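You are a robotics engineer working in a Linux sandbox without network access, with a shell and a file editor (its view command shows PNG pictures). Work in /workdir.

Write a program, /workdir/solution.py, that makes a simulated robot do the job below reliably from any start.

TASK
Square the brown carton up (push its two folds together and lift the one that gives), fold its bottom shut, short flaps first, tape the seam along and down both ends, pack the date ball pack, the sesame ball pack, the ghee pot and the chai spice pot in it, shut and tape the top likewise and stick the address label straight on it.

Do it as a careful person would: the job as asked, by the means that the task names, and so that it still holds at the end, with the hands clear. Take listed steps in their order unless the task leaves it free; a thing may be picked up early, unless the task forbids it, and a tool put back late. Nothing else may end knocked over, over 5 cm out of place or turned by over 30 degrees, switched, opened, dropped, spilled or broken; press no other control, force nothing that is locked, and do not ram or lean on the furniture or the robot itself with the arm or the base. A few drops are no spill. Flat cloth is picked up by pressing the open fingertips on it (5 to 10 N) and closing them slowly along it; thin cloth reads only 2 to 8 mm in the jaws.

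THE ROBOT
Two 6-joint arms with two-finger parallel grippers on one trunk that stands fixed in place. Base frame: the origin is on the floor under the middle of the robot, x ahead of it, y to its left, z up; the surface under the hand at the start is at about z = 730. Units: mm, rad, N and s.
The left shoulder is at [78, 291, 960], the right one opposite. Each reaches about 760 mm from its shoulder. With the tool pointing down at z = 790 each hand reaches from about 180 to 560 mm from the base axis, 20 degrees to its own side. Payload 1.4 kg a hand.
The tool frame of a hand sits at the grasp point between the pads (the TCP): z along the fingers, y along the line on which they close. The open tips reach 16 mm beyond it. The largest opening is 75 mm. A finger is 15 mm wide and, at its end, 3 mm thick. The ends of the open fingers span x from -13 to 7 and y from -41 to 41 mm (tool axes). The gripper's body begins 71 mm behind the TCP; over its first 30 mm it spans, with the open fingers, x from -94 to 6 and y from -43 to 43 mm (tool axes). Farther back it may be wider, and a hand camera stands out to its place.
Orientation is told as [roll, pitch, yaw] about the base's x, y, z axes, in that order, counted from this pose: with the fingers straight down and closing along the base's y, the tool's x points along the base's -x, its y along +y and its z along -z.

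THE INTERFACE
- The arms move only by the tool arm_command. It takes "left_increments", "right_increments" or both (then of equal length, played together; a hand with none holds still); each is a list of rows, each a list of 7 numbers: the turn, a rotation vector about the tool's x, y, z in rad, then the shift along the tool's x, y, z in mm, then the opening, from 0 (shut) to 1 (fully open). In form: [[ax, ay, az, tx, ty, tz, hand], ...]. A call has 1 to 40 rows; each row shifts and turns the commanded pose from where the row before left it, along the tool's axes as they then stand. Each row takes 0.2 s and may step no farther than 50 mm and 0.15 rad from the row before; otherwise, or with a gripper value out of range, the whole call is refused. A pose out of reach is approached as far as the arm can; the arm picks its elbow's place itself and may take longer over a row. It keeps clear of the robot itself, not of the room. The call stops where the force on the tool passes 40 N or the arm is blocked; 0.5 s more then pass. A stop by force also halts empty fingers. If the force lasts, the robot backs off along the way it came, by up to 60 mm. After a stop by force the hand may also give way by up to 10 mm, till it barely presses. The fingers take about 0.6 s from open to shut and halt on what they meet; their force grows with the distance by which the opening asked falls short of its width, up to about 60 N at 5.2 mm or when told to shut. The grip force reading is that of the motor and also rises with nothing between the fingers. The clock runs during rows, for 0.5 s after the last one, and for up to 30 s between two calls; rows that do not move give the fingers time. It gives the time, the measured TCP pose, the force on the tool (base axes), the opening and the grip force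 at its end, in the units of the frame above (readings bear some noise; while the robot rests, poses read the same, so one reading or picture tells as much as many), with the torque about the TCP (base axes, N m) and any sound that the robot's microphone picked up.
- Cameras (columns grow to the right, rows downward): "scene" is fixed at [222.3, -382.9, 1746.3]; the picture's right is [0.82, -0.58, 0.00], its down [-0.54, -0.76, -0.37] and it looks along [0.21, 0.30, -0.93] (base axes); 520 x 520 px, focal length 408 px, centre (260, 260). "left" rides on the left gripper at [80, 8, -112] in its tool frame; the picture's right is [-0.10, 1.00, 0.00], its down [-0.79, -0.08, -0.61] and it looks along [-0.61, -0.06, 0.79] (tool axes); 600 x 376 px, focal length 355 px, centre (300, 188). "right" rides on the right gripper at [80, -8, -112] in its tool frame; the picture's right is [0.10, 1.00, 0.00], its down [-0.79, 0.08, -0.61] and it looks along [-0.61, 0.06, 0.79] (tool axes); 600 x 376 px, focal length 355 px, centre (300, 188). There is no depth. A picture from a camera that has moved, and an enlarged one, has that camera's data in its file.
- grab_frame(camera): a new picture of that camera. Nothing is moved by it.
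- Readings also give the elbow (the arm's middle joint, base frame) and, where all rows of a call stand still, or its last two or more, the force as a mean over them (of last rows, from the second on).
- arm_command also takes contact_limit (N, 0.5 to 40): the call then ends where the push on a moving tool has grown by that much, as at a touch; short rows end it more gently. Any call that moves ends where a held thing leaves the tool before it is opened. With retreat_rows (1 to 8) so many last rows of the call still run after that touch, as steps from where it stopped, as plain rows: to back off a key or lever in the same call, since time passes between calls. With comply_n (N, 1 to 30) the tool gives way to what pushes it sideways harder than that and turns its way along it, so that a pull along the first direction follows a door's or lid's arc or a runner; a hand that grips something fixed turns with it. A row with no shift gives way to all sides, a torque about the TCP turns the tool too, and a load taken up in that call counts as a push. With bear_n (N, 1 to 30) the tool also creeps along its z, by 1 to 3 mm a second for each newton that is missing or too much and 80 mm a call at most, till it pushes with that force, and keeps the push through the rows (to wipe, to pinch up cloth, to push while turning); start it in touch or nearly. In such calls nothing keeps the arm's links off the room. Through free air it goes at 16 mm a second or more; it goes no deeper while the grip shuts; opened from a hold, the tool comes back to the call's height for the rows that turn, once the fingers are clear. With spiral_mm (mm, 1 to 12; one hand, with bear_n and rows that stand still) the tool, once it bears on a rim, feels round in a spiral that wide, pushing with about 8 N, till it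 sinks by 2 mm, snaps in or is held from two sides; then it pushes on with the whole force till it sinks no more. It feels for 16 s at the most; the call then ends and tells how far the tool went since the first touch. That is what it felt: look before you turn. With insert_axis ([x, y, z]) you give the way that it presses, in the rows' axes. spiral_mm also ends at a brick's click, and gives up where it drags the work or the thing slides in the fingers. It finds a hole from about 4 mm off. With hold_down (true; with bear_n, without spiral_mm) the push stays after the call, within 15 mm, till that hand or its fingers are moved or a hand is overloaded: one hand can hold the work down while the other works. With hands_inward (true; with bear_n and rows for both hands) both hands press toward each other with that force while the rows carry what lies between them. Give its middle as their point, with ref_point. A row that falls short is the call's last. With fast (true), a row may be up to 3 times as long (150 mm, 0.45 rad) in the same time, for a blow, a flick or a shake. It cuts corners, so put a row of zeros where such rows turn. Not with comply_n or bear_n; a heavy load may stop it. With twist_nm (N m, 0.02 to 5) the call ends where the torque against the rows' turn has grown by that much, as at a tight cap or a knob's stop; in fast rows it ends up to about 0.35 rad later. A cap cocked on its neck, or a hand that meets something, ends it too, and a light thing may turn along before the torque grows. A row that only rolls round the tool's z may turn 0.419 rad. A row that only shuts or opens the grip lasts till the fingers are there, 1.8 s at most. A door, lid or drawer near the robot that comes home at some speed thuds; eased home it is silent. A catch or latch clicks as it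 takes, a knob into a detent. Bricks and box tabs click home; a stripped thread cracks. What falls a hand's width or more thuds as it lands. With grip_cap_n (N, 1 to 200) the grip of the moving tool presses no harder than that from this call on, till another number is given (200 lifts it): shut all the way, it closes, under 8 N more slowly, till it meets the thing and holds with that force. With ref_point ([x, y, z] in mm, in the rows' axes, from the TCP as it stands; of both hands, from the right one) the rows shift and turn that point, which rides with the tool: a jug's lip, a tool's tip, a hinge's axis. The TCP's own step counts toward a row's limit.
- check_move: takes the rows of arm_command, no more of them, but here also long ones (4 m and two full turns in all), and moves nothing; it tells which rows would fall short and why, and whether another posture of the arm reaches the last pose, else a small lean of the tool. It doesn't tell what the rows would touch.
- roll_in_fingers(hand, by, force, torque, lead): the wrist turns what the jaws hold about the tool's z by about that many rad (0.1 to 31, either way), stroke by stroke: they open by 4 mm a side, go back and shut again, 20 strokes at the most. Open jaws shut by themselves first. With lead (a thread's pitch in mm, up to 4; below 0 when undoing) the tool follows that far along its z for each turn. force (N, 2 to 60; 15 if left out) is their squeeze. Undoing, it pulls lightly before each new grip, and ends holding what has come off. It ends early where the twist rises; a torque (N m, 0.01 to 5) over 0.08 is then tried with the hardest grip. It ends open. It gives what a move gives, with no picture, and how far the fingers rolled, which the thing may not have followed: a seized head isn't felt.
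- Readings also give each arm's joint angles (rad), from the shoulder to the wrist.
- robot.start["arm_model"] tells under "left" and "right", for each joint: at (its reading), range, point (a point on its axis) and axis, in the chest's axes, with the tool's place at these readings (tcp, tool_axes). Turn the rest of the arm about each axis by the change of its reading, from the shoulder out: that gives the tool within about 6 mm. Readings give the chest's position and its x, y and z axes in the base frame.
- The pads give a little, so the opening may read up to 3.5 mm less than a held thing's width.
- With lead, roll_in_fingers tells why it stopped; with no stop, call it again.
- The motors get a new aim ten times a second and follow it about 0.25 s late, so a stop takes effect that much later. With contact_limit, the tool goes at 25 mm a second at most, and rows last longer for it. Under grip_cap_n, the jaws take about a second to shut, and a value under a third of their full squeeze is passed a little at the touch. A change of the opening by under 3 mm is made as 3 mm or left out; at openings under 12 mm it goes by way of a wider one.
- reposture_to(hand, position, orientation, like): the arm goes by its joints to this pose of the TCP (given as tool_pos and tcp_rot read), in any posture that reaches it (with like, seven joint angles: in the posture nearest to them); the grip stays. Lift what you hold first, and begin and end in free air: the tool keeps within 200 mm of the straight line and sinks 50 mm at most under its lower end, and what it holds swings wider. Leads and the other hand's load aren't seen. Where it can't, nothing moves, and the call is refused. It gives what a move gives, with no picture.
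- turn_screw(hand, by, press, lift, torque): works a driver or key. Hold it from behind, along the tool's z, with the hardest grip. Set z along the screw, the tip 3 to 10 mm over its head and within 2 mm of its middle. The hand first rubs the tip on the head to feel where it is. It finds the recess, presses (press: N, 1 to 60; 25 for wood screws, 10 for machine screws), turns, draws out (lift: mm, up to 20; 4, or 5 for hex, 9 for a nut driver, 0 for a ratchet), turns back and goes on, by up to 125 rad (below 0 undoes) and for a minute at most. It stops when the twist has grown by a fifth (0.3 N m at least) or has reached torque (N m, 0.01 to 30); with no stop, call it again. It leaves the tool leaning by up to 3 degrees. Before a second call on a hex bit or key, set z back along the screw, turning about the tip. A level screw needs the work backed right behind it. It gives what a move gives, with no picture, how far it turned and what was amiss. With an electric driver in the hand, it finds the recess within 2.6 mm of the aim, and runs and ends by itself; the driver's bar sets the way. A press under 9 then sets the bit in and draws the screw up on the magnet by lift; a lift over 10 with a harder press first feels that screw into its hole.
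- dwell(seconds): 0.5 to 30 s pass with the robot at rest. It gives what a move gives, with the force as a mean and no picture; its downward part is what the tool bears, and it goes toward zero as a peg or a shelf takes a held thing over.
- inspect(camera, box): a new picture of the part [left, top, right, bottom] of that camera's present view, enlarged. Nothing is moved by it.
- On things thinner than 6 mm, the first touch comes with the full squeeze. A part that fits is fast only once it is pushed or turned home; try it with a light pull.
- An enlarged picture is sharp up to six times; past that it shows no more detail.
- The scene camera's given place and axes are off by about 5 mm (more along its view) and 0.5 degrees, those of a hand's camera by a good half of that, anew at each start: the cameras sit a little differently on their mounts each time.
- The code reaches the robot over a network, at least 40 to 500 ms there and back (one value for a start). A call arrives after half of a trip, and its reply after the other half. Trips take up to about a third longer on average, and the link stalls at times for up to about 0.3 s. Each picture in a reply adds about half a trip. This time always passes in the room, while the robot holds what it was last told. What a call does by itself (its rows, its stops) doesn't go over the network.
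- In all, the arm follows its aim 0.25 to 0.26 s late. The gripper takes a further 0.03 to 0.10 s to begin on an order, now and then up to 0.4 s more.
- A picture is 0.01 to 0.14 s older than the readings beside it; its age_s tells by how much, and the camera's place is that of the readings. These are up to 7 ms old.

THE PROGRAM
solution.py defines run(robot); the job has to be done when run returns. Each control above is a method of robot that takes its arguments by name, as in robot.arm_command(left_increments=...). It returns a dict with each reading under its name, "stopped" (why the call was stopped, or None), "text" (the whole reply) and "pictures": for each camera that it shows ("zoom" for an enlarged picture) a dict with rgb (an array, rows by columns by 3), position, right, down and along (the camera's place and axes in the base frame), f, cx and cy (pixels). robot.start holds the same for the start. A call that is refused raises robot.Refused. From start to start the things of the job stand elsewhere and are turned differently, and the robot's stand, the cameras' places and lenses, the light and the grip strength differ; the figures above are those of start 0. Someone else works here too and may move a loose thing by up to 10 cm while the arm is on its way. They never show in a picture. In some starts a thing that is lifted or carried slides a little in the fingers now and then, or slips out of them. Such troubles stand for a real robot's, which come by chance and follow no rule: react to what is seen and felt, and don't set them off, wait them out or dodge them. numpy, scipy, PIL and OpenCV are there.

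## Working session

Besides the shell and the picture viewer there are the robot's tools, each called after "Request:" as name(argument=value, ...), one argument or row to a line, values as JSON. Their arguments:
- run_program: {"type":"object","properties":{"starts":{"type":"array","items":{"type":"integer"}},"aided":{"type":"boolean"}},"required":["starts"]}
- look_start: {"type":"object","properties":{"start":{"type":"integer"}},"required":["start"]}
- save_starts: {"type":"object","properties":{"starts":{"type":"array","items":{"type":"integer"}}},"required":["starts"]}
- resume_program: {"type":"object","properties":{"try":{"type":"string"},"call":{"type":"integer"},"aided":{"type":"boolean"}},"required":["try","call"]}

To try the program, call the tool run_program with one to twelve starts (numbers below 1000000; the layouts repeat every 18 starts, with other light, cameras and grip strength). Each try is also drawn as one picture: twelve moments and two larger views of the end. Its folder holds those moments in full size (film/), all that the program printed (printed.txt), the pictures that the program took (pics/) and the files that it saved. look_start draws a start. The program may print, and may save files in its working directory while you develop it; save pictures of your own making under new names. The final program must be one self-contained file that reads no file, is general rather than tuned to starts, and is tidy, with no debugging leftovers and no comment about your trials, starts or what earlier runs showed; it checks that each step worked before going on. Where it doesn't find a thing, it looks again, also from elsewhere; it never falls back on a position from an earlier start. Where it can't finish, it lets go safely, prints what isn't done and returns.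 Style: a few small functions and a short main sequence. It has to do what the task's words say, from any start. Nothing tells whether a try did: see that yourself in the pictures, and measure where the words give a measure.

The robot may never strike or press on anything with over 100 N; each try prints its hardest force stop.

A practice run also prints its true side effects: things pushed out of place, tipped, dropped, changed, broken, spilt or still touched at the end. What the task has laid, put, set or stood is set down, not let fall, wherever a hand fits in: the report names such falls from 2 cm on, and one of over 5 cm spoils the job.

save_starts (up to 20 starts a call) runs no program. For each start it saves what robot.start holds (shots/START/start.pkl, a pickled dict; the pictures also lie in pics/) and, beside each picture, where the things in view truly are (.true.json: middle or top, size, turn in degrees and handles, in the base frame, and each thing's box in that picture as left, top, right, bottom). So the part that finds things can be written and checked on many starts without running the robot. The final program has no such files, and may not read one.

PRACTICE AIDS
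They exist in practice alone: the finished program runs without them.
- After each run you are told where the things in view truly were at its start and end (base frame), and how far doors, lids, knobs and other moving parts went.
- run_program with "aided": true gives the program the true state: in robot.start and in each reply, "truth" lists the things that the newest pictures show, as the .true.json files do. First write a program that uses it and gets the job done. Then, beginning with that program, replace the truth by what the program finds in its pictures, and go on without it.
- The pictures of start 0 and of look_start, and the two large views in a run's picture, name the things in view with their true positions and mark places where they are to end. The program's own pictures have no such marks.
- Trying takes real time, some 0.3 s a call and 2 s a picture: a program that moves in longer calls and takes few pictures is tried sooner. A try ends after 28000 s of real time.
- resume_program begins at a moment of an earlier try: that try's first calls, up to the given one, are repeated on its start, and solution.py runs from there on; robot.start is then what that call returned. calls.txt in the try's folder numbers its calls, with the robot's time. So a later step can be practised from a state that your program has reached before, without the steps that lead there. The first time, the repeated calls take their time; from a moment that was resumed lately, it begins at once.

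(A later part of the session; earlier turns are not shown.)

```bash
cd /workdir; cat src/e_look.py src/f_square.py
```

```text
# ---------------------------------------------------------------- looking

def viewpoints(bot, arm, marks, normals, count):
    """Poses as unlike each other as can be, from which the hand's camera sees some of the marks."""
    rng = np.random.default_rng(0)
    p, R = rng.uniform((220, -600, 850), (560, 350, 1060), (24000, 3)), rng.choice(TURNS, 24000)
    at, axes = arm.camera(p - R @ arm.point, R)
    rays = marks - at[:, None]
    x, y, z = np.moveaxis(rays @ axes, -1, 0)
    seen = (abs(x) < .7 * z) & (-.42 * z < y) & (y < abs(x) * .5 - .2 * z) & (z < 620) & (dot(unit(rays), normals) < -.5)
    good = (seen.sum(1) >= 5) & (arm.margin(p, R) > .15)
    good[good] = arm.slack(R[good], p[good], bot.boxes(), others=bot.other(arm) + [0, 0, 0, 25]) > 30
    if not good.any():
        raise Failed(f'the {arm.hand} camera cannot be brought to see')
    p, R, seen = p[good], R[good], seen[good]
    traits = np.column_stack([solve(arm.side, p - R @ arm.point, R) * [2, 2, 2, 1, 1, .6], seen @ marks / seen.sum(1)[:, None] / 300])
    chosen = [seen.sum(1).argmax()]
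    while len(chosen) < count:
        chosen.append((cdist(traits, traits[chosen]).min(1) * np.minimum(seen.sum(1), 12) ** .3).argmax())
    tour = [chosen.pop(0)]
    while chosen:
        tour.append(chosen.pop(cdist(traits[tour[-1:], :6], traits[chosen, :6]).argmin()))
    return zip(p[tour], R[tour])


def glance(bot, thing, arms=(), reach=110, turn=None):
    """Fit a thing to new pictures, with the arms where they are. Returns the views if it is found in them."""
    covered = [b for name in ('leaflet', 'label') if name in bot.things and thing.name != name and thing.name != 'carton'
               for b in bot.things[name].boxes()]
    views = [bot.scene_view(thing.corners(), np.max(reach) + 15, covered)] + [bot.hand_view(arm) for arm in arms]
    pose, sure = fit(views, thing, reach, thing.turn if turn is None else turn)
    if sure > 1:
        thing.pose = pose
        return views


def locate(bot, thing, arms=(), reach=110, turn=None):
    """Find a thing near where it was; else with the arms out of the way; else with a hand's camera, further off."""
    views = glance(bot, thing, arms, reach, turn)
    if not views:
        bot.park()
        views = glance(bot, thing, (), np.maximum(reach, 190), turn)
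    if not views:
        arm = bot.left if thing.centre[1] > -100 else bot.right
        marks = thing.centre + np.column_stack([*grid(*[np.linspace(-100, 100, 5)] * 2), np.zeros(25)])
        for p, R in viewpoints(bot, arm, marks, EZ, 5):
            bot.travel(arm, p, R, 1)
            views = glance(bot, thing, [arm], np.maximum(reach, 190), turn)
            if views:
                break
    if not views:
        raise Failed(f'the {thing.name} is not to be seen')
    return views


def approach(bot, thing, plan):
    """Bring the hands to the start of a plan, made anew whenever the thing turns out to have been moved."""
    for _ in range(4):
        plans, before = plan(), thing.pose
        bot.start(plans)
        locate(bot, thing, plans)
        turn = Rz((thing.pose[3] - before[3] + 90) % 180 - 90)
        if norm(thing.centre - before[:3]) < 12 and turn[0, 0] > .99 and all(norm(arm.goal[0] - ways[0]['p']) < 1 for arm, ways in plans.items()):
            for way in itertools.chain(*plans.values()):
                way['p'], way['R'] = thing.centre + turn @ (way['p'] - before[:3]), turn @ way['R']
            return plans
    raise Failed(f'the {thing.name} does not stay in its place')


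def flap_angle(views, carton, kind, side):
    """The angle at which a flap of the end that is being shut is seen."""
    angles, scores = np.arange(-8, 124, 2), []
    for angle in angles:
        judge = Judge(views, [plate_face(carton.plate(1, kind, side, angle))], carton.plates({(1, kind, side): angle}), carton.pose, 3)
        scores.append(judge.scores(carton.pose[None])[0])
    return angles[np.argmax(scores)]


# ---------------------------------------------------------------- calibration

def lens_rays(view, pixels):
    return np.concatenate([(pixels - view.middle) / view.f, np.ones_like(pixels[..., :1])], -1)


class Print:
    """A printed flat face as the scene camera saw it, to be found again by the hands' cameras."""

    def __init__(self, view, corners):
        self.view, self.centre, self.corners = view, corners.mean(0), corners
        a, b = corners[0] - corners[3], corners[0] - corners[1]
        self.normal = unit(np.cross(a, b))
        self.normal *= np.sign(self.normal @ (view.position - self.centre))
        pitch = min(max(norm(a), norm(b)) / 220, 1)
        x, y = np.meshgrid(*(np.arange(-norm(side) / 2 - 90, norm(side) / 2 + 90, pitch) for side in (a, b)))
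        self.points = self.centre + x[..., None] * unit(a) + y[..., None] * unit(b)
        inside = (abs(x) < norm(a) / 2 - 6 * pitch) & (abs(y) < norm(b) / 2 - 6 * pitch)
        self.image, free = self.flatten(view)
        mask = cv2.erode(free, np.ones((21, 21))) * inside
        self.keys = cv2.SIFT_create().detectAndCompute(self.image, mask)
        corners = cv2.goodFeaturesToTrack(self.image, 80, .02, 14, mask=mask)
        self.spots = np.zeros((0, 2), int) if corners is None else corners[:, 0].astype(int)

    def flatten(self, view):
        return view.sample(cv2.cvtColor(view.picture['rgb'], cv2.COLOR_RGB2GRAY), self.points), view.sample(view.free, self.points)

    def match(self, view):
        """Rays of the scene camera and of this view to the same spots of the print; None if it is not in view."""
        image, free = self.flatten(view)
        keys = cv2.SIFT_create().detectAndCompute(image, free)
        if min(len(keys[0]), len(self.keys[0])) < 8:
            return None
        pairs = np.float32([(self.keys[0][a.queryIdx].pt, keys[0][a.trainIdx].pt) for a, b in
                            cv2.BFMatcher().knnMatch(self.keys[1], keys[1], 2) if a.distance < .85 * b.distance])
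        warp, agree = cv2.findHomography(pairs[:, 0], pairs[:, 1], cv2.RANSAC, 3) if len(pairs) >= 8 else (None, None)
        if warp is None or agree.sum() < 7:
            return None
        pixels = cv2.warpPerspective(np.float32(view.project(self.points)), warp, image.shape[::-1], borderValue=(-9, -9),
                                     flags=cv2.INTER_LINEAR | cv2.WARP_INVERSE_MAP)
        image = cv2.remap(cv2.cvtColor(view.picture['rgb'], cv2.COLOR_RGB2GRAY), pixels, None, cv2.INTER_CUBIC)
        mine, its = (blur(np.log(np.float32(i) + 8), 1.3) - blur(np.log(np.float32(i) + 8), 5) for i in (self.image, image))
        pairs = []
        for x, y in self.spots:
            alike = cv2.matchTemplate(its[y - 19:y + 20, x - 19:x + 20], mine[y - 13:y + 14, x - 13:x + 14], cv2.TM_CCOEFF_NORMED)
            _, best, _, (i, j) = cv2.minMaxLoc(alike)
            if best > .8 and 0 < i < 12 and 0 < j < 12:
                dx, dy = ((c - a) / (4 * b - 2 * a - 2 * c + 1e-9) for a, b, c in (alike[j, i - 1:i + 2], alike[j - 1:j + 2, i]))
                at = (x + i - 6 + dx, y + j - 6 + dy)
                pairs.append((self.view.project(self.points[y, x]), [cv2.getRectSubPix(c, (1, 1), at)[0, 0] for c in cv2.split(pixels)]))
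        pairs = np.float32(pairs)
        agree = cv2.findHomography(pairs[:, 0], pairs[:, 1], cv2.RANSAC, 1)[1] if len(pairs) >= 10 else None
        if agree is None or agree.sum() < 10:
            return None
        pairs = pairs[agree[:, 0] > 0]
        pairs = pairs[np.linspace(0, len(pairs) - 1, 12).astype(int)]
        return lens_rays(self.view, pairs[:, 0]), lens_rays(view, pairs[:, 1])


ARM_SPREAD = np.r_[[.05] * 6, [12] * 3, [.017] * 2, [3] * 3, [.007] * 3]
SCENE_SPREAD = np.r_[[6] * 3, [.01] * 3]
LEAFLET_SPREAD = 15, .03, .005


def adjust(bot, prints, matches):
    """Fit the errors of both arms and of the scene camera to the matches. Returns the typical miss in pixels."""
    spread = np.r_[SCENE_SPREAD, ARM_SPREAD, ARM_SPREAD, LEAFLET_SPREAD]

    def misses(x):
        bot.scene_error, bot.left.errors, bot.right.errors, sheet = np.split(x * spread, (6, 23, 40))
        eye, axes = bot.scene_camera(bot.scene)
        centres, normals = np.array([(p.centre, p.normal) for p in prints]).transpose(1, 0, 2)
        centres[0] += sheet[0] * EX
        normals[0] = rot([0, sheet[2], sheet[1]]) @ normals[0]
        found = []
        for arm in bot.arms:
            q, k, far, near = map(np.array, zip(*matches[arm]))
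            rays = far @ axes.T
            points = eye + rays * (dot(centres[k] - eye, normals[k])[:, None] / dot(rays, normals[k, None]))[..., None]
            at, turn = arm.camera(*arm.tool(q))
            local = (points - at[:, None]) @ turn
            found.append(355 * (local / local[..., 2:] - near)[..., :2].reshape(len(q), -1))
        return np.sqrt((np.vstack(found) ** 2).mean(1, keepdims=True)), np.vstack(found)

    x = np.zeros(len(spread))
    for doubt in (60, 15, 4, 1.5, 1.5):
        weights = .5 / (1 + (misses(x)[0] / doubt) ** 2)
        x = least_squares(lambda x: np.append(weights * misses(x)[1], x), x, max_nfev=4).x
    return np.median(misses(x)[0])


def calibrate(bot):
    """Show the leaflet, the label and the packs to the hands' cameras, and work out where the hands truly are."""
    tops = [bot.things[name].corners()[-4:] for name in ('leaflet', 'label', *GOODS[:2])]
    prints = [Print(bot.scene_view(corners, 30), corners) for corners in tops]
    marks = [(p.centre + a * (p.corners[0] - p.corners[3]) + b * (p.corners[0] - p.corners[1]), p.normal) for p in prints
             for a in np.linspace(-.36, .36, 5) for b in (np.linspace(-.36, .33, 4) if p is prints[0] else [0])]
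    matches = {arm: [] for arm in bot.arms}
    for arm in bot.arms:
        arm.grip = 0
        for p, R in viewpoints(bot, arm, *map(np.array, zip(*marks)), 14):
            bot.travel(arm, p, R)
            view = bot.hand_view(arm)
            matches[arm] += [(arm.q, k, *rays) for k, rays in enumerate(p.match(view) for p in prints) if rays]
        bot.park(arm)
    if min(map(len, matches.values())) < 6 or adjust(bot, prints, matches) > 2:
        raise Failed('the cameras do not agree')
    for arm in bot.arms:
        arm.goal = arm.pose()


GOODS = 'date ball pack', 'sesame ball pack', 'ghee pot', 'chai spice pot'


def survey(bot):
    """Find everything roughly, calibrate on it, and then find it closely."""
    bot.room.update(low=box((600, 0, 780), (760, 1400, 90)), high=box((760, -330, 870), (400, 560, 280)))
    bot.park()
    for thing in (leaflet(), address_label(), ball_pack(GOODS[0], 'purple'), ball_pack(GOODS[1], 'orange')):
        locate(bot, thing, reach=(300, 500))
        bot.things[thing.name] = thing
    del bot.room['high']
    bot.room['low'] = box((600, 0, 760), (800, 1400, 60))
    calibrate(bot)
    for thing in bot.things.values():
        locate(bot, thing, reach=28, turn=5)
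    packs = np.mean([bot.things[name].centre[:2] for name in GOODS[:2]], 0)
    for thing, near, reach in ((flat_carton(), (420, -230), 190), (tape_gun(), (420, -550), 190), (order_board(), packs, 110),
                               (pot(GOODS[2], 'cream', 42, .07), packs, 230), (pot(GOODS[3], 'green', 38, .04), packs, 230)):
        thing.pose[:2] = near
        locate(bot, thing, reach=reach)
        bot.things[thing.name] = thing
    del bot.room['low']
    bot.gun_home = bot.things['tape gun'].pose


# ---------------------------------------------------------------- squaring and turning the carton

LYING = Rx(-90)              # the bottom flaps point at the robot
PINCH = 5


def finger(side, opening):
    return TIP + [0, side * (opening / 2 + 1.5), 0]


def orient_pair(plans, steady=3):
    """Orient two hands that work at the same time, each out of the other's way."""
    first, second = plans
    for way, mate in zip(plans[first], plans[second]):
        home = unit(unit((shoulder(second.side) - mate['p']) * [1, 1, 0]) + EZ)
        way['others'] = [(*(mate['p'] + d * home), d / 4 - 15) for d in (30, 70, 120, 180)]
    for arm, other in ((first, second), (second, first), (first, second)):
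        orient(arm, plans[arm], steady=steady)
        for way, mate in zip(plans[other], plans[arm]):
            way['others'] = arm.room(mate['p'], mate['R'], mate['force'], mate.get('grip'))
    return plans


def squaring_ways(bot):
    """The left hand stands on the table and backs one fold. The right one presses the other toward it and leads it up and over."""
    flat, (left, right) = bot.carton, bot.arms
    along, boxes = -flat.axes[:, 1], bot.boxes('carton', 'table')
    fold = np.append(flat.centre[:2], TABLE) - 192 * along
    left.use(TIP + [0, -3, 0])
    right.use(TIP + [0, -20, 0])
    plans, leans = {left: [], right: []}, np.arange(-5, 31, 5)
    for off, height, angle, press, lift in ((19, 90, 0, 0, 0), (19, 8, 0, 0, 0), (12, 0, 0, 0, 0), (4, 0, 0, 0, 0), (0, 0, 0, 1, 0),
                                            (0, 0, 0, 5, 0), (0, 0, 2, 18, 0), (0, 0, 10, 18, 1), (0, 0, 20, 14, 1.5), (0, 0, 35, 9, 2),
                                            (0, 0, 55, 7, 2.5), (0, 0, 75, 10, 2), (0, 0, 86, 12, 2),
                                            *((0, 0, a, 10, 1.5) for a in (95, 105, 115, 125, 130)),
                                            (0, 0, 120, 6, .8), (0, 0, 110, 5, .5), (0, 0, 100, 4, 0), (0, 0, 90, 3, 0)):
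        at, spoke = fold + height * EZ, arc(max(angle, 2), along, EZ)
        force = lift * arc(angle, EZ, -along) - press * spoke
        for arm, p, push, tilt in ((left, at + 2 * EZ, -(force @ along) * along - 3 * (height == 0) * EZ, -20),
                                   (right, at + (220 + off) * along + 150 * spoke + 4 * EZ, force, np.interp(angle, (35, 75), (20, 0)))):
            plans[arm].append(dict(p=p, force=push, bear=along * (press > 0), grip=(arm is right) * 40 / 75, boxes=boxes,
                                   cost=abs(leans - 5) / 30, turns=flat.axes @ Rx(tilt) @ Ry(-leans) @ DOWN))
    del plans[left][13:]
    for arm, ways in plans.items():
        orient(arm, ways, steady=30)
    return plans


def feel_table(bot, plans):
    """Touch the table beside each fold, and correct the heights of the plans by it."""
    bot.follow({arm: ways[1:2] for arm, ways in plans.items()}, 2)
    bot.move({arm: [dict(p=ways[1]['p'] - (10, 17)[arm is bot.right] * EZ, force=-4 * EZ, grip=ways[1]['grip'] * 1.4)]
              for arm, ways in plans.items()}, 3)
    for arm, ways in plans.items():
        tcp, R = arm.tool()
        lowest = min((tcp + R @ (x, y * (arm.opening / 2 + 3), 16))[2] for x in (-9, 3) for y in (1, -1))
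        for way in ways:
            way['p'] = way['p'] + np.clip(lowest - TABLE, -12, 12) * EZ
    bot.move({arm: ways[1 + (arm is bot.left):][:1] for arm, ways in plans.items()}, 5)


def lead_fold(bot, plans):
    """Go on while the fold stays in the right hand's fingers."""
    for ways in zip(*plans.values()):
        bot.move({arm: [way] for arm, way in zip(plans, ways)}, 5)
        if norm(bot.right.pose()[0] - bot.right.goal[0]) > 45:
            raise Failed('the fold slips from the fingers')


def square(bot):
    left, right = bot.arms
    plans = approach(bot, bot.carton, lambda: squaring_ways(bot))
    feel_table(bot, plans)
    bot.follow({right: plans[right][2:5]}, 1, 4)
    lead_fold(bot, {arm: ways[5:13] for arm, ways in plans.items()})
    fold, along = left.pose()[0], -bot.carton.axes[:, 1]
    bot.go(left, 6, p=left.goal[0] - 15 * along + 12 * EZ, force=0)
    bot.go(left, p=left.goal[0] - 45 * along + 110 * EZ)
    bot.park(left)
    lead_fold(bot, {right: plans[right][13:]})
    bot.go(right, 3, p=right.goal[0] + 25 * EZ + 15 * along, force=0)
    shift = (fold - bot.carton.centre) @ along + 112 + 30
    bot.things['carton'] = Carton([*(bot.carton.centre + shift * along)[:2], TABLE + 79, bot.carton.pose[3] + 90], LYING)
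    bot.park()
    locate(bot, bot.carton, reach=60, turn=15)


def best_spot(bot, half, yaws, cost):
    """The pose (x, y, yaw) that leaves room around a carton of this half size and suits the left hand."""
    x, y, yaw = grid(range(360, 500, 10), range(-330, -95, 10), yaws)
    centres = np.column_stack([x, y, TABLE + 0 * x])
    rim = samples([(rectangle(0 * EZ, half[0] * EX, half[1] * EY), None)], 40)[0] @ Rz(yaw).transpose(0, 2, 1) + centres[:, None]
    tight = sum(np.maximum(-gaps(np.dstack([rim + h * EZ, r + 0 * rim[..., 0]]), bot.boxes('carton', 'table')).min(1), 0)
                for h, r in ((6, 15), (70, 35)))
    best = np.argmin(norm(centres - shoulder(1), axis=1) + 1.5 * np.maximum(405 - x, 0) + 8 * tight + cost(centres, yaw))
    return x[best], y[best], yaw[best]


def pinch_ways(bot, stops, room):
    """A fingertip's corner on each end wall, so that the carton can swing between them. Stops: (middle, yaw, force)."""
    stops = [(*stops[0][:2], 0, 28), (*stops[0][:2], 0, 6), *((*stop, 0) for stop in stops), (*stops[-1][:2], 0, 26)]
    plans = {}
    for arm in bot.arms:
        arm.use(TIP)
        plans[arm] = []
        for middle, yaw, force, off in stops:
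            out = arm.side * Rz(yaw)[:, 0]
            flush = np.maximum(.2 - abs(out @ TURNS)[:, :2].min(1), 0)
            plans[arm].append(dict(p=middle + (114 + off) * out, force=-force * out, bear=out * (force > 0), grip=0, out=out, cost=10 * flush + 3 * np.maximum(abs(TURNS[:, :, 2] @ out) - .6, 0),
                                   boxes=bot.boxes('carton') + [box(middle, (220, *room), Rz(yaw))]))
    for way in itertools.chain(*orient_pair(plans, steady=20).values()):
        way['p'] = way['p'] + way['R'] @ (np.sign(way['out'] @ way['R']) * [6, 3, 0])
    return plans


def lead(bot, stops, room):
    """Pinch the carton and lead it through the stops that a function of its pose gives."""
    plans = approach(bot, bot.carton, lambda: pinch_ways(bot, stops(bot.carton), room))
    bot.follow({arm: ways[1:2] for arm, ways in plans.items()}, 1.5)
    gain, spans = 1, []
    for pair in list(zip(*plans.values()))[2:-1]:
        held = bot.move({arm: [dict(way, force=gain * way['force'])] for arm, way in zip(plans, pair)}, 6)
        spans.append(norm(bot.left.pose()[0] - bot.right.pose()[0]))
        if not held or spans[-1] < spans[0] - 10:
            break
        torque, lever = np.vstack([arm.effort(-way['out']) for arm, way in zip(plans, pair)]).T
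        gain = np.clip(gain + .6 * (1 - torque @ lever / (lever @ lever) / norm(pair[0]['force'])), .6, 1.5)
    for off in (1, 26):
        bot.move({arm: [dict(p=way['p'] + off * way['out'], force=0)] for arm, way in zip(plans, pair)}, 6)


def between(a, b, count):
    return [(pose[:3], pose[3], PINCH) for pose in np.linspace(a, b, count)]


def drag(bot, x, y, yaw, room=(160, 260)):
    """Slide the carton over the table."""
    carton = bot.carton
    goal = np.array([x, y, carton.pose[2], yaw])
    lead(bot, lambda _: between(carton.pose, goal, 3 + int(abs(yaw - carton.pose[3]) / 12)), room)
    carton.pose = goal
    bot.park()
    locate(bot, carton, reach=50, turn=15)


def lay_ready(bot):
    """Bring the lying carton to where both hands can work on it."""
    drag(bot, *best_spot(bot, (114, 126), range(85, 126, 8), lambda centres, yaw: abs(yaw - 110)), room=(255, 160))


def stand_up(bot):
    """Lift the lying carton near its bottom end, so that it hangs bottom up, and stand it where it is to be taped."""
    x, y, yaw = bot.station

    def stops(carton):
        start = np.append(carton.at(0, 0, 22), carton.pose[3])
        high, over = start + [*(-15 * carton.axes[:2, 2]), 106, 0], np.array([x, y, TABLE + 178, yaw])
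        return between(start, high, 5) + between(high, over, 4)[1:] + [(np.array([x, y, TABLE + z]), yaw, 4) for z in (160, 148)]
    lead(bot, stops, (290, 290))
    bot.carton.pose, bot.carton.stance = np.array([x, y, TABLE + 126, yaw]), np.eye(3)
    bot.park()
    locate(bot, bot.carton, reach=50, turn=20)


def turn_over(bot):
    """Lift the carton below and beside its middle: its shut end swings down."""
    x, y, yaw = bot.station

    def stops(carton):
        start, side = np.append(carton.at(0, -16, -36), carton.pose[3]), Rz(yaw)[:, 1]
        edge = np.array([x, y, TABLE]) - 78 * side
        landing = [edge + 130 * arc(a, EZ, side) + h * EZ for a, h in ((8, 22), (12, -1), (24, -2), (36, -2), (46, -2))]
        high = start + [0, 0, 78, 0]
        return between(start, high, 5) + between(high, np.r_[landing[0][:2], high[2], yaw], 3)[1:] + [(p, yaw, PINCH) for p in landing]
    lead(bot, stops, (290, 290))
    bot.things['carton'] = carton = Carton([x, y, TABLE + 52, yaw], np.eye(3))
    carton.angles.update({flap: 90. for flap in carton.angles if flap[0] < 0})
    bot.park()
    locate(bot, carton, reach=60, turn=20)


def straighten(bot):
    """Bring the standing carton back to its station if it has strayed."""
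    for _ in range(2):
        miss = np.subtract(bot.station, bot.carton.pose[[0, 1, 3]])
        if norm(miss[:2]) > 18 or abs(miss[2]) > 4:
            drag(bot, *(bot.station + np.clip(miss, -3, 3)))
```

```bash
cd /workdir; cat src/g_fold.py src/h_gun.py
```

```text
# ---------------------------------------------------------------- folding

def flap_way(bot, kind, side, angle, radius, force=0, shift=0, off=5, grip=0, both=False):
    """A fingertip on a flap's outer face."""
    carton = bot.carton
    crease, along, normal = carton.flap(kind, side, angle)
    folded = {(1, kind, s): angle for s in ((1, -1) if both else (side,))}
    return dict(p=carton.centre + crease + radius * along + shift * carton.axes[:, 1 - kind] + off * normal,
                force=-force * normal, grip=grip, boxes=bot.boxes('carton') + carton.boxes(folded))


def straddle(carton, side, tilts, lean=0):
    """Tool axes whose fingers close across the carton, the +y finger toward one long wall."""
    return carton.axes @ Rz(90 - 90 * side) @ Rx(-lean) @ Ry(-np.array(tilts)) @ DOWN


def back_off(bot, *arms, by=50):
    bot.relax(*arms)
    bot.move({arm: [dict(p=arm.goal[0] - by * arm.goal[1][:, 2])] for arm in arms}, 15)


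def crease_short_flap(bot, pusher):
    """Bend a short flap in while the other hand pins the lying carton. Between the long flaps it keeps the carton square."""
    carton, holder = bot.carton, bot.right if pusher is bot.left else bot.left

    def plan():
        for arm in bot.arms:
            arm.use(TIP)
        tilt, yaw = grid(range(0, 43, 6), range(-180, 180, 15))
        top, turns = carton.at(45 * holder.side, -79, 0), Rz(yaw) @ Ry(-tilt) @ DOWN
        pin = [dict(p=top + h * EZ, force=-f * EZ, bear=EZ * (f > 0), grip=.7, boxes=bot.boxes(), turns=turns,
                    cost=tilt / 25) for h, f in ((45, 0), (5, 0), (0, 8), (0, 18))]
        orient(holder, pin, steady=50)
        others = holder.room(pin[-1]['p'], pin[-1]['R'], pin[-1]['force'], .7)
        push = [dict(flap_way(bot, SHORT, pusher.side, a, 55, min(2.3 * i, 4.5), 20, 4 if i else 25), others=others)
                for i, a in enumerate((0, 0, 12, 24, 36, 48, 60, 72))]
        orient(pusher, push)
        return {holder: pin, pusher: push}
    plans = approach(bot, carton, plan)
    bot.follow({holder: plans[holder][1:]})
    pin, along = plans[holder][-1], pusher.side * carton.axes[:, 0]
    bot.follow({pusher: plans[pusher][1:], holder: [dict(p=pin['p'] + 6 * along, force=pin['force'] - .4 * (way['force'] @ along) * along, bear=EZ)
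                                                    for way in plans[pusher][1:]]})
    bot.relax(pusher)
    bot.move({pusher: [dict(way, force=0) for way in plans[pusher][-2::-1]]}, 15)
    back_off(bot, holder)
    carton.angles[1, SHORT, pusher.side] = 36
    bot.park()


def fold_short_flaps(bot):
    """Fold both at once; a crease springs back, so they go far beyond level."""
    carton = bot.carton

    def plan():
        plans, start = {}, max(min(carton.angles[1, SHORT, side] for side in (1, -1)) - 8, 0)
        for arm, end in ((bot.left, 100), (bot.right, 160)):
            arm.use(TIP)
            angles = [start, start, *np.linspace(start + 6, 98, 8), *np.linspace(98, end, 5)[1:]]
            plans[arm] = [flap_way(bot, SHORT, arm.side, a, 55, min(2 * i, 4.5), off=5 if i else 24, both=True)
                          for i, a in enumerate(angles)]
        return orient_pair(plans)
    plans = approach(bot, carton, plan)
    bot.follow({arm: ways[1:] for arm, ways in plans.items()})
    bot.relax(*plans)
    bot.move({arm: [dict(way, force=0) for way in ways[:4:-1]] for arm, ways in plans.items()}, 12)
    back_off(bot, *plans)
    carton.angles.update({(1, SHORT, 1): 56, (1, SHORT, -1): 92})


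LONG_ANGLES = 0, 0, 8, 18, 30, 45, 60, 75, 88


def fold_near_flap(bot):
    """The left hand holds its short flap down and backs the far wall, while the right one folds the near long flap."""
    carton, (left, right) = bot.carton, bot.arms

    def plan():
        left.use(finger(-1, 62))
        brace = [dict(flap_way(bot, SHORT, 1, a, 35, f, -15, off, 62 / 75), boxes=bot.boxes('carton'))
                 for a, f, off in ((60, 0, 30), (60, 0, 30), (65, 1, 4), (85, 3, 3), (102, 5, 3))]
        orient(left, brace, straddle(carton, -1, range(30, 65, 5)))
        for way, back in zip(brace, (75, 0)):
            way['p'] = way['p'] - back * way['R'][:, 2] - 8 * carton.axes[:, 1]
        return {left: brace}
    bot.park(right)
    brace, across = approach(bot, carton, plan)[left], carton.axes[:, 1]
    bot.follow({left: brace[1:]})
    carton.angles[1, SHORT, 1] = 100
    right.use(finger(-1, 66))
    near = [dict(flap_way(bot, LONG, 1, a, 57, min(3 * i, 7), 62, 4 if i else 22, 66 / 75), others=bot.other(right))
            for i, a in enumerate(LONG_ANGLES)]
    orient(right, near, straddle(carton, 1, range(-30, 45, 5), 20))
    bot.start({right: near})
    bot.follow({right: near[1:], left: [dict(force=brace[-1]['force'] - (way['force'] @ across) * across) for way in near[1:]]})
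    carton.angles[1, LONG, 1] = 88


def fold_far_flap(bot):
    """The right hand holds the near flap down and backs the near wall, while the left one folds the far long flap."""
    carton, (left, right) = bot.carton, bot.arms
    across = carton.axes[:, 1]
    right.trim = np.zeros(6)
    for radius in (50, 43, 36):
        right.use(finger(-1, radius + 8))
        bot.go(right, 4, **flap_way(bot, LONG, 1, 90, radius, 11, 62, 2, (radius + 8) / 75))
    bot.relax(left)
    bot.go(left, p=left.goal[0] - 95 * left.goal[1][:, 2] - 6 * across)
    carton.angles[1, SHORT, 1] = 88
    left.use(TIP)
    far = [flap_way(bot, LONG, -1, a, 60, min(2.6 * i, 7.5), 62, 5 if i else 24) for i, a in enumerate(LONG_ANGLES)]
    brace = [dict(force=-11 * EZ - (way['force'] @ across) * across, bear=EZ) for way in far]
    for way, mate in zip(far, brace):
        way['others'] = right.room(*right.goal, mate['force'])
    orient(left, far)
    bot.start({left: far})
    bot.follow({left: far[1:], right: brace[1:]})
    bot.relax(left, right)
    bot.move({arm: [dict(p=arm.goal[0] + 65 * EZ - 30 * arm.side * across)] for arm in bot.arms}, 10)
    carton.angles.update({(1, LONG, side): 46 for side in (1, -1)})


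# ---------------------------------------------------------------- picking and placing

def hold(arm, thing, at, turn):
    """Note that the TCP holds a thing at this point of it, with these axes."""
    balls = thing.balls()
    arm.grasp = at, turn
    arm.held = np.column_stack([(balls[:, :3] - at) @ turn, balls[:, 3]])
    arm.mass, arm.centre = thing.mass, (thing.heavy - at) @ turn


def let_go(arm):
    arm.mass, arm.held = 0, np.zeros((0, 4))


BUTT, ROLL, ROLLER = np.array([[-143, -16.5, 0], [35.5, 8.5, 0], [141.5, -50.5, 0]])
FOREHAND = np.array([-52, -16.5, -2]), Ry(-45) @ DOWN
BACKHAND = np.array([-44, -16.5, -2]), Ry(-14) @ Rz(180) @ DOWN


def pick_gun(bot, at, turn):
    right, gun = bot.right, bot.things['tape gun']
    right.use(np.zeros(3))
    ways = approach(bot, gun, lambda: {right: [dict(p=gun.centre + gun.axes @ at + h * EZ, R=gun.axes @ turn, grip=55 / 75)
                                               for h in (75, 25, 0)]})[right]
    bot.follow({right: ways[1:]}, 1.5, 12)
    bot.go(right, grip=0)
    if not 17 < right.opening < 26:
        raise Failed('the tape gun is not in the fingers')
    del bot.things[gun.name]
    hold(right, gun, at, turn)
    right.force, right.trim = 9.81 * gun.mass * -EZ, np.zeros(6)
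    bot.go(right, 10, p=ways[-1]['p'] + 30 * EZ, force=0)
    bot.go(right, p=ways[-1]['p'] + 90 * EZ)
    return gun


def place_gun(bot, gun, pose):
    right, (at, turn) = bot.right, bot.right.grasp
    gun.pose = pose
    p = gun.centre + gun.axes @ at
    right.use(np.zeros(3))
    bot.travel(right, p + 70 * EZ, gun.axes @ turn)
    bot.follow({right: [dict(p=p + 12 * EZ)]}, 1.5, 12)
    bot.go(right, 4, p=p - 2 * EZ)
    let_go(right)
    bot.go(right, 4)
    bot.go(right, grip=55 / 75)
    bot.go(right, 15, p=p + 80 * EZ)
    bot.things[gun.name] = gun


def turn_gun(bot):
    """The wrist cannot take the gun backhand as it lies; lay it anew where it can, well away from the carton."""
    right, gun = bot.right, bot.things['tape gun']
    right.use(np.zeros(3))
    dx, dy, yaw = grid(range(-80, 21, 20), range(-70, 131, 20), range(20, 90, 5))
    axes = Rz(yaw)
    centres = gun.centre + gun.axes @ ROLL + np.column_stack([dx, dy, 0 * dx]) - axes @ ROLL
    gap = gaps(np.column_stack([centres + axes @ ROLL, 55 + 0 * dx]), bot.carton.boxes())
    cost = np.hypot(dx, dy) / 150 + yaw / 100 + np.maximum(85 - gap, 0) / 4
    for at, turn in (FOREHAND, BACKHAND):
        hold(right, gun, at, turn)
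        for h in (0, 90):
            p, R = centres + axes @ at + h * EZ, axes @ turn
            cost += risk(right.margin(p, R), right.slack(R, p, bot.boxes(gun.name, 'table', 'carton')) - 25 - 50 * (h == 0))
    let_go(right)
    place_gun(bot, pick_gun(bot, *FOREHAND), np.append(centres[cost.argmin()], yaw[cost.argmin()]))


def return_gun(bot):
    place_gun(bot, pick_gun(bot, *FOREHAND), bot.gun_home)


# ---------------------------------------------------------------- taping

LEG = 48
TAPE_IN = ((-160, -LEG, 184), (-134, -LEG, 184), (-126, -LEG, 184, (2, 0)), *((-126, z, 184, (5, 0)) for z in (-LEG, -28, -8)),
           (-126, 6, 182, (.5, 0)), (-122, 18, 178), (-102, 17, 172), (-102, 12, 172, (0, -2)),
           *((x, 12, 170, (0, -8)) for x in (-102, -75, -45, -20)))
TAPE_OUT = (*((x, 12, 165 - x / 4, (0, -7)) for x in (10, 40, 70, 102)), (104, 12, 140, (0, -1)), (118, 16, 136), (132, 10, 130),
            (132, -8, 126), (126, -8, 124, (-2, 0)), *((126, z, 124, (-4.5, 0)) for z in (-8, -28, -LEG)),
            (126, -LEG, 124, (-1, 0)), (140, -LEG, 124))
TAPE_OFF = (165, 5 - LEG, 128), (195, 20 - LEG, 132), (220, 45 - LEG, 136)


def gun_way(centre, axes, x, z, pitch, push=(0, 0)):
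    """The roller's axle over the seam: x from the carton's middle, z from its top; the push along both."""
    force = axes @ [push[0], 0, push[1]]
    return dict(p=centre + axes @ [x, 0, HALF_HEIGHT + z], R=axes @ frame(arc(pitch, EZ, -EX), EY) @ BACKHAND[1],
                force=force, bear=force / max(norm(push), 1e-9))


def choose_station(bot):
    """Where the carton is to stand: the gun must get round it, and the left hand into it."""
    right = bot.right
    hold(right, bot.things['tape gun'], *BACKHAND)
    right.use((ROLLER - BACKHAND[0]) @ BACKHAND[1])

    def cost(centres, yaw):
        total = 2 * np.maximum(heading((shoulder(1) - centres).T) + 3 - yaw, 0) ** 2 + abs(yaw - 130)
        for stop, z in itertools.product((TAPE_IN[0], TAPE_IN[3], TAPE_IN[10], TAPE_OUT[3], TAPE_OUT[11]), (52, 126)):
            way = gun_way(centres + z * EZ, Rz(yaw), *stop)
            total += 15 * risk(right.margin(way['p'], way['R'], way['force']),
                               right.slack(way['R'], way['p'], bot.boxes('carton', 'tape gun', 'table')))
        return total
    bot.station = np.array(best_spot(bot, (114, 79), range(120, 143, 2), cost))
    let_go(right)


def hold_flaps(bot, others):
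    """Press both long flaps shut with the left hand's open fingers."""
    carton, left = bot.carton, bot.left
    left.use(TIP)
    ways = [dict(p=carton.at(60, 0, HALF_HEIGHT + h), force=-f * EZ, bear=EZ * (f > 0), grip=g / 75, boxes=bot.boxes('carton'), others=others)
            for h, f, g in ((70, 0, 75), (40, 1, 75), (25, 6, 66), (12, 12, 54), (0, 18, 46))]
    orient(left, ways, straddle(carton, -1, range(20, 70, 5)), 50)
    return {left: ways}


def press_top(bot, others):
    """Hold the carton down with the left hand's shut fingers, beside the seam."""
    carton, left = bot.carton, bot.left
    x, y, k = grid((25, 60), (-62,), range(len(TURNS)))
    way = dict(p=carton.centre + np.column_stack([x, y, HALF_HEIGHT + 1 + 0 * x]) @ carton.axes.T, turns=TURNS[k.astype(int)],
               force=-13 * EZ, bear=EZ, grip=0, boxes=bot.boxes(), others=others)
    orient(left, [way])
    bot.travel(left, way['p'] + 25 * EZ, way['R'], 0)
    bot.follow({left: [dict(p=way['p'] + 4 * EZ), dict(way, force=-6 * EZ), way]})


def tape_seam(bot):
    """Up the right end, along the seam and down the left end; then draw the gun off, which cuts the tape."""
    carton, (left, right) = bot.carton, bot.arms
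    bot.park(left)
    gun = pick_gun(bot, *BACKHAND)
    right.use((ROLLER - right.grasp[0]) @ right.grasp[1])

    def ways(stops):
        return [gun_way(carton.centre, carton.axes, *stop) for stop in stops]

    def swept(stops):
        return np.vstack([balls for way in ways(stops) for balls in (
            right.room(way['p'], way['R'], way['force']), [*(way['p'] + way['R'] @ BACKHAND[1].T @ (BUTT - ROLLER)), 45])])
    bot.follow({left: approach(bot, carton, lambda: hold_flaps(bot, swept(TAPE_IN[-2:])))[left][1:]})
    carton.angles.update({(1, kind, side): 90 for kind in (SHORT, LONG) for side in (1, -1)})
    bot.heard = []
    bot.start({right: ways(TAPE_IN)})
    bot.follow({right: ways(TAPE_IN)}, 3, 5)
    back_off(bot, left, by=80)
    press_top(bot, swept(TAPE_OUT[1::2]))
    bot.follow({right: ways(TAPE_OUT)}, 3, 5)
    back_off(bot, left)
    bot.park(left)
    bot.follow({right: ways(TAPE_OFF)}, 5)
    place_gun(bot, gun, gun.pose)
    bot.park(right)
```

```bash
cd /workdir; cat src/i_pack.py src/j_label.py; cat dry.py; cat f.sh r.sh; cat plot.py
```

```text
# ---------------------------------------------------------------- packing

FLOOR = -44


def stow_ways(bot, thing, at, turn, xs, y, floor, yaws):
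    """Down between the flaps, leaning as the hand needs room; at the end the thing is almost level."""
    carton, ways = bot.carton, []
    length, width, height = thing.size
    boxes = bot.boxes('carton', 'table', thing.name) + carton.boxes()[:8]
    for h in (130 - floor + 15, 110 - floor * .75, 75 - floor * .5, 40 - floor * .25, 25, 0):
        free = h / 160
        leans = np.linspace(-1, 1, 5)
        x, dy, lean, pitch, yaw = grid(xs, (0, -y * free / 2), leans * (13 + 12 * free), leans * (450 / length + 4 + 22 * free), yaws)
        axes = carton.axes @ Rx(lean) @ Ry(pitch) @ Rz(yaw)
        low = abs(axes[:, 2]) @ thing.size / 2
        centres = carton.centre + np.column_stack([x, y + dy, floor + low + h]) @ carton.axes.T
        ways.append(dict(p=centres + axes @ at, turns=axes @ turn, boxes=boxes, grip=(width + 3) / 75,
                         cost=(low - height / 2) / (4 if h == 0 else 40)))
    return ways


def plan_packing(bot, thing, side, floor):
    """The hold that serves both to take a thing and to stow it."""
    left, plans = bot.left, []
    length, width, height = thing.size
    round_ = length == width
    left.use(np.zeros(3))
    for tilt in ((0, 15, 30, 42) if round_ else (25, 32, 39, 46)):
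        turn = Ry(-tilt) @ DOWN
        at = np.array([0 if round_ else length / 2 - 14, 0, height / 2 - 19]) - turn @ TIP * [not round_, 0, 1]
        axes = thing.axes @ Rz(np.arange(0, 360, 15 if round_ else 180))
        take = [dict(p=thing.centre + axes @ at + h * EZ, turns=axes @ turn, grip=(width + 20) / 75, boxes=bot.boxes(thing.name, 'board'))
                for h in (60, 0)]
        cost = orient(left, take, steady=50)
        hold(left, thing, at, turn)
        stow = stow_ways(bot, thing, at, turn, (0, 20, 40) if round_ else (-22, -12, 0), 32 * side, floor,
                         range(0, 360, 20) if round_ else (176, 180, 184))
        plans.append((cost + orient(left, stow), take, stow, (at, turn)))
        let_go(left)
    return min(plans, key=lambda plan: plan[0])[1:]


def pack(bot, name):
    """The packs go side by side on the floor, the pots on them."""
    left, carton, thing, number = bot.left, bot.carton, bot.things[name], GOODS.index(name)
    floor, width, chosen = FLOOR + 38 * (number > 1), thing.size[1], {}

    def plan():
        take, chosen['stow'], chosen['hold'] = plan_packing(bot, thing, (1, -1)[number % 2], floor)
        return {left: take}
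    bot.follow({left: approach(bot, thing, plan)[left][1:]}, 1.5, 12)
    stow, (at, turn) = chosen['stow'], chosen['hold']
    bot.jaws(left, 0, 18)
    if abs(left.opening - width) > 5:
        raise Failed(f'the {name} is not in the fingers')
    del bot.things[name]
    hold(left, thing, at, turn)
    bot.go(left, 15, p=left.goal[0] + 70 * EZ)
    bot.travel(left, stow[0]['p'], stow[0]['R'])
    bot.follow({left: [dict(way, grip=0) for way in stow]}, 2.5, 12)
    let_go(left)
    axes = left.goal[1] @ turn.T
    thing.pose = np.r_[(left.goal[0] - axes @ at)[:2], carton.centre[2] + floor + thing.size[2] / 2, heading(axes[:, 0])]
    bot.jaws(left, width + 12)
    bot.follow({left: [dict(p=way['p'], R=way['R']) for way in stow[-2::-1]]}, 5, 12)
    bot.things[name] = thing


def pull_packs(bot):
    """Draw both packs toward the left end, where the hand had no room for them, so that the right flap can fold in."""
    carton, left = bot.carton, bot.left
    left.use(TIP)
    tilt, yaw = grid(range(30, 60, 4), (176, 180, 184))
    boxes = bot.boxes('carton', 'table', *GOODS[:2]) + carton.boxes()[:8]
    stops = ((-90, 150), (-95, 100), (-99, 50), (-101, 5), (-101, -24), (-84, -24), (-68, -24), (-76, -20), (-80, 20), (-85, 80), (-85, 150))
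    ways = [dict(p=carton.at(x, 0, z), grip=56 / 75, boxes=boxes) for x, z in stops]
    orient(left, ways, carton.axes @ Rz(yaw) @ Ry(-tilt) @ DOWN)
    bot.start({left: ways})
    bot.follow({left: ways[1:]}, 2.5, 12)
    for name, side in zip(GOODS, (1, -1)):
        bot.things[name].pose = np.append(carton.at(8, 32 * side, FLOOR + 19), carton.pose[3])


# ---------------------------------------------------------------- the label

PINCHED = 13                 # how far the fingertips reach onto the label's end
LABEL_SIDE = -31             # from the seam to the label's middle


def label_turn(way, pitch, skew, roll):
    """Tool axes for holding a label that runs this way and slopes down by `pitch`; it bends only about its width."""
    return Rz(way) @ Ry(pitch) @ Rz(skew) @ Ry(-90) @ Rz(roll) @ DOWN


def plan_label(bot, label):
    carton, left, plans = bot.carton, bot.left, []
    seam, boxes = -carton.axes[:, 0], bot.boxes()
    end, far = label.centre + (PINCHED - 57) * label.axes[:, 0], carton.at(-52, LABEL_SIDE, HALF_HEIGHT)
    for pitch, skew, roll in zip(*grid((8, 16, 24, 32), range(-60, 16, 15), (90, -90))):
        R = label_turn(label.pose[3], pitch, skew, roll)
        take = [dict(p=end - d * R[:, 2] + h * EZ, R=R, grip=.36, boxes=boxes) for d, h in ((40, 6), (15, 0), (0, 0))]
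        R = label_turn(heading(seam), 30, skew, roll)
        lay = [dict(p=far - (114 - PINCHED) * arc(slope, seam, -EZ) + h * EZ, R=R, grip=0, boxes=boxes)
               for slope, h in ((38, 22), (38, 0), (28, 0), (17, 0), (6, 0))]
        cost = pitch / 12 + sum(risk(left.margin(w['p'], w['R']), left.slack(**w)) for w in (take[0], take[-1], lay[0], lay[-1]))
        plans.append((cost, take, lay))
    return min(plans, key=lambda plan: plan[0])[1:]


def dab(bot, spots):
    """Press the label on with the right fingertips, spot by spot; wiping would drag the carton along."""
    carton, right = bot.carton, bot.right
    right.use(TIP)
    ways = [dict(p=carton.at(x, LABEL_SIDE + y, HALF_HEIGHT + 1 + h), force=-f * EZ, bear=EZ * (f > 0), grip=0,
                 boxes=bot.boxes(), others=bot.other(right)) for x, y in spots for h, f in ((14, 0), (0, 8))]
    orient(right, ways, steady=30)
    bot.travel(right, ways[0]['p'] + 20 * EZ, ways[0]['R'], 0)
    for above, on in zip(ways[::2], ways[1::2]):
        if right.force.any():
            bot.go(right, 6, p=right.goal[0] + 14 * EZ, force=0)
        bot.follow({right: [above]})
        bot.go(right, 5, **on)


def stick_label(bot):
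    left, label, chosen = bot.left, bot.things['label'], {}
    label.solids = label.solids[:1]
    left.use(TIP)

    def plan():
        take, chosen['lay'] = plan_label(bot, label)
        return {left: take}
    take, lay = approach(bot, label, plan)[left], chosen['lay']
    bot.follow({left: take[1:]}, 1.5)
    bot.go(left, grip=0)
    bot.move({left: [dict(p=take[-1]['p'] + h * EZ - d * label.axes[:, 0]) for d, h in ((3, 20), (12, 50), (25, 95))]}, 5)
    left.held = np.array([(*(TIP + (d * label.axes @ Ry(10)[:, 0]) @ take[0]['R']), 30) for d in (30, 60, 85)])
    bot.start({left: lay})
    let_go(left)
    bot.follow({left: lay[1:]}, 2, 5)
    dab(bot, [(-42, 0), (-10, 0)])
    bot.go(left, p=left.goal[0] + 6 * EZ, grip=12 / 75)
    bot.follow({left: [dict(p=left.goal[0] - d * left.goal[1][:, 2]) for d in (15, 30, 45)]}, 3, 4)
    bot.park(left)
    back_off(bot, bot.right, by=20)
    dab(bot, [(20, 0), (46, 24), (46, -24), (0, -24), (-42, -24), (-42, 24), (0, 24)])
    back_off(bot, bot.right)
    bot.park()
"""Dry run of the steps against an ideal robot; no physics.  dry.py first-last layouts..."""
import sys, pickle, numpy as np, os, time
os.chdir('/workdir'); import glob; src = ''.join(open(f).read() for f in sorted(glob.glob('src/[a-z]_*.py'))); LAY = pickle.load(open('v/lay.pkl', 'rb'))
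first, last = map(int, sys.argv[1].split('-'))
for N in map(int, sys.argv[2:]):
    os.makedirs(f'/tmp/dry/{N}', exist_ok=True); os.chdir(f'/tmp/dry/{N}')
    G = {'__name__': 'dry'}; exec(compile(src, '/workdir/solution.py', 'exec'), G); G['DRY'] = True; G['VERBOSE'] = int(os.environ.get('V', 0))
    class Fake:
        Refused = KeyError
        def __init__(s): s.start = pickle.load(open(f'/workdir/shots/{N}/start.pkl', 'rb')); s.rows = 0
        def reply(s, **k):
            bot = G['LOG']['n'](); r = dict(s.start); r['text'] = 'clock: 0'; r['stopped'] = None; r['truth'] = None
            s.rows += max([len(v) for n, v in k.items() if 'increments' in n] + [0]) + 4; r['clock'] = round(s.rows * .2)
            for a in bot.arms:
                q = a.motors(*a.goal, a.force)[0]; p, R = G['chain'](a.side, q)[:2]
                r[a.hand + '_joint angles'] = np.insert(q, 2, 0); r[a.hand + '_tool_pos'] = p; r[a.hand + '_tcp_rot'] = G['Rotation'].from_matrix(R @ G['DOWN']).as_euler('xyz')
                w = 0
                for t in bot.things.values():
                    if np.linalg.norm(t.centre - a.goal[0]) < 70 and t.name.endswith(('pack', 'pot', 'gun')): w = 22 if 'gun' in t.name else t.size[1] - 1
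                r[a.hand + '_opening'] = max(75 * a.grip, w, getattr(s, a.hand + 'w') if a.mass else 0); s.__dict__[a.hand + 'w'] = r[a.hand + '_opening']
            r['pictures'] = {k: s.start['pictures']['scene'] for k in ('zoom', 'scene', 'left', 'right')}
            return r
        def __getattr__(s, n): return s.reply
    def survey(bot):
        L, g = LAY[N], G
        for t, n in ((g['leaflet'](), 'leaflet'), (g['address_label'](), 'label'), (g['ball_pack'](g['GOODS'][0], 'purple'), 0), (g['ball_pack'](g['GOODS'][1], 'orange'), 0),
                     (g['flat_carton'](), 'flat carton'), (g['tape_gun'](), 0), (g['order_board'](), 0), (g['pot'](g['GOODS'][2], 'cream', 42, .07), 0), (g['pot'](g['GOODS'][3], 'green', 38, .04), 0)):
            t.pose = np.array(L[n or t.name], float); bot.things[t.name] = t
        bot.gun_home = bot.things['tape gun'].pose; bot.park()
    G['STEPS'][0] = 'survey', survey
    if os.path.exists('/workdir/dry_hooks.py'): exec(open('/workdir/dry_hooks.py').read(), G)
    print('=== layout', N); t = time.time()
    bot = G['steps'](Fake(), 0, last, ck=f'../../tmp/dry/{N}/ck{first}.pkl' if first else None)
    print('station', getattr(bot, 'station', None), 'real', round(time.time() - t))
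#!/bin/bash
# f.sh last [extra]: fresh run
cd /workdir; { echo; echo; [ -n "$2" ] && cat $2; echo "def run(robot):"; echo "    steps(robot, 0, $1, before=globals().get('before'))"; } > exp.py; ./mk.sh
#!/bin/bash
# r.sh run first last [verbose] [extra-file]: resume from a step
cd /workdir; d=$(basename $(ls -d runs/$1* | head -1))
{ echo; echo; [ -n "$5" ] && cat $5; echo "def run(robot):"; echo "    global VERBOSE"; echo "    VERBOSE = ${4:-1}"; echo "    steps(robot, 0, $3, '$d/ck$2.pkl', before=globals().get('before'))"; } > exp.py; ./mk.sh
python3 - <<E
import pickletools,pickle,sys,types
class U(pickle.Unpickler):
    def find_class(s,m,n): return type(n,(),{}) if m=='sol' else super().find_class(m,n)
print('$d', U(open('runs/$d/ck$2.pkl','rb')).load()[1])
E
from lib import *
LAY = pickle.load(open('v/lay.pkl', 'rb'))
def things(N):
    L = LAY[N]; out = {}
    for t, n in ((leaflet(), 'leaflet'), (address_label(), 'label'), (ball_pack(GOODS[0], 'purple'), 0), (ball_pack(GOODS[1], 'orange'), 0), (flat_carton(), 'flat carton'), (tape_gun(), 0), (order_board(), 0), (pot(GOODS[2], 'cream', 42, .07), 0), (pot(GOODS[3], 'green', 38, .04), 0)):
        t.pose = np.array(L[n or t.name], float); out[t.name] = t
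    return out
def px(P): return np.int32(np.column_stack([(480 - P[:, 1]) * .32, (860 - P[:, 0]) * .32]))
def tile(N, extra=()):
    im = np.full((270, 400, 3), 255, np.uint8)
    for x in range(200, 900, 100): cv2.polylines(im, [px(np.array([(x, 480), (x, -800)]))], False, (225,) * 3)
    for y in range(-700, 500, 100): cv2.polylines(im, [px(np.array([(0, y), (900, y)]))], False, (160,) * 3 if y == 0 else (225,) * 3)
    for s in (1, -1): cv2.circle(im, tuple(px(shoulder(s)[None])[0]), 5, (0, 0, 0), -1); cv2.circle(im, tuple(px(shoulder(s)[None])[0]), int(540 * .32), (150, 200, 255))
    for bs, col in [(t.boxes(), (200, 120, 0) if n == 'carton' else (0, 0, 0)) for n, t in things(N).items()] + list(extra):
        for b in bs: cv2.polylines(im, [cv2.convexHull(px(np.vstack([c for c, _ in solid_faces([b])])))], True, col)
    cv2.putText(im, str(N), (5, 20), 0, .7, (255, 0, 0), 2); return im
def sheet(T): Image.fromarray(np.vstack([np.hstack((T + [T[0] * 0] * 3)[i:i + 4]) for i in range(0, len(T), 4)])).save('v/a.png')
if __name__ == '__main__': sheet([tile(N) for N in range(18)])
```

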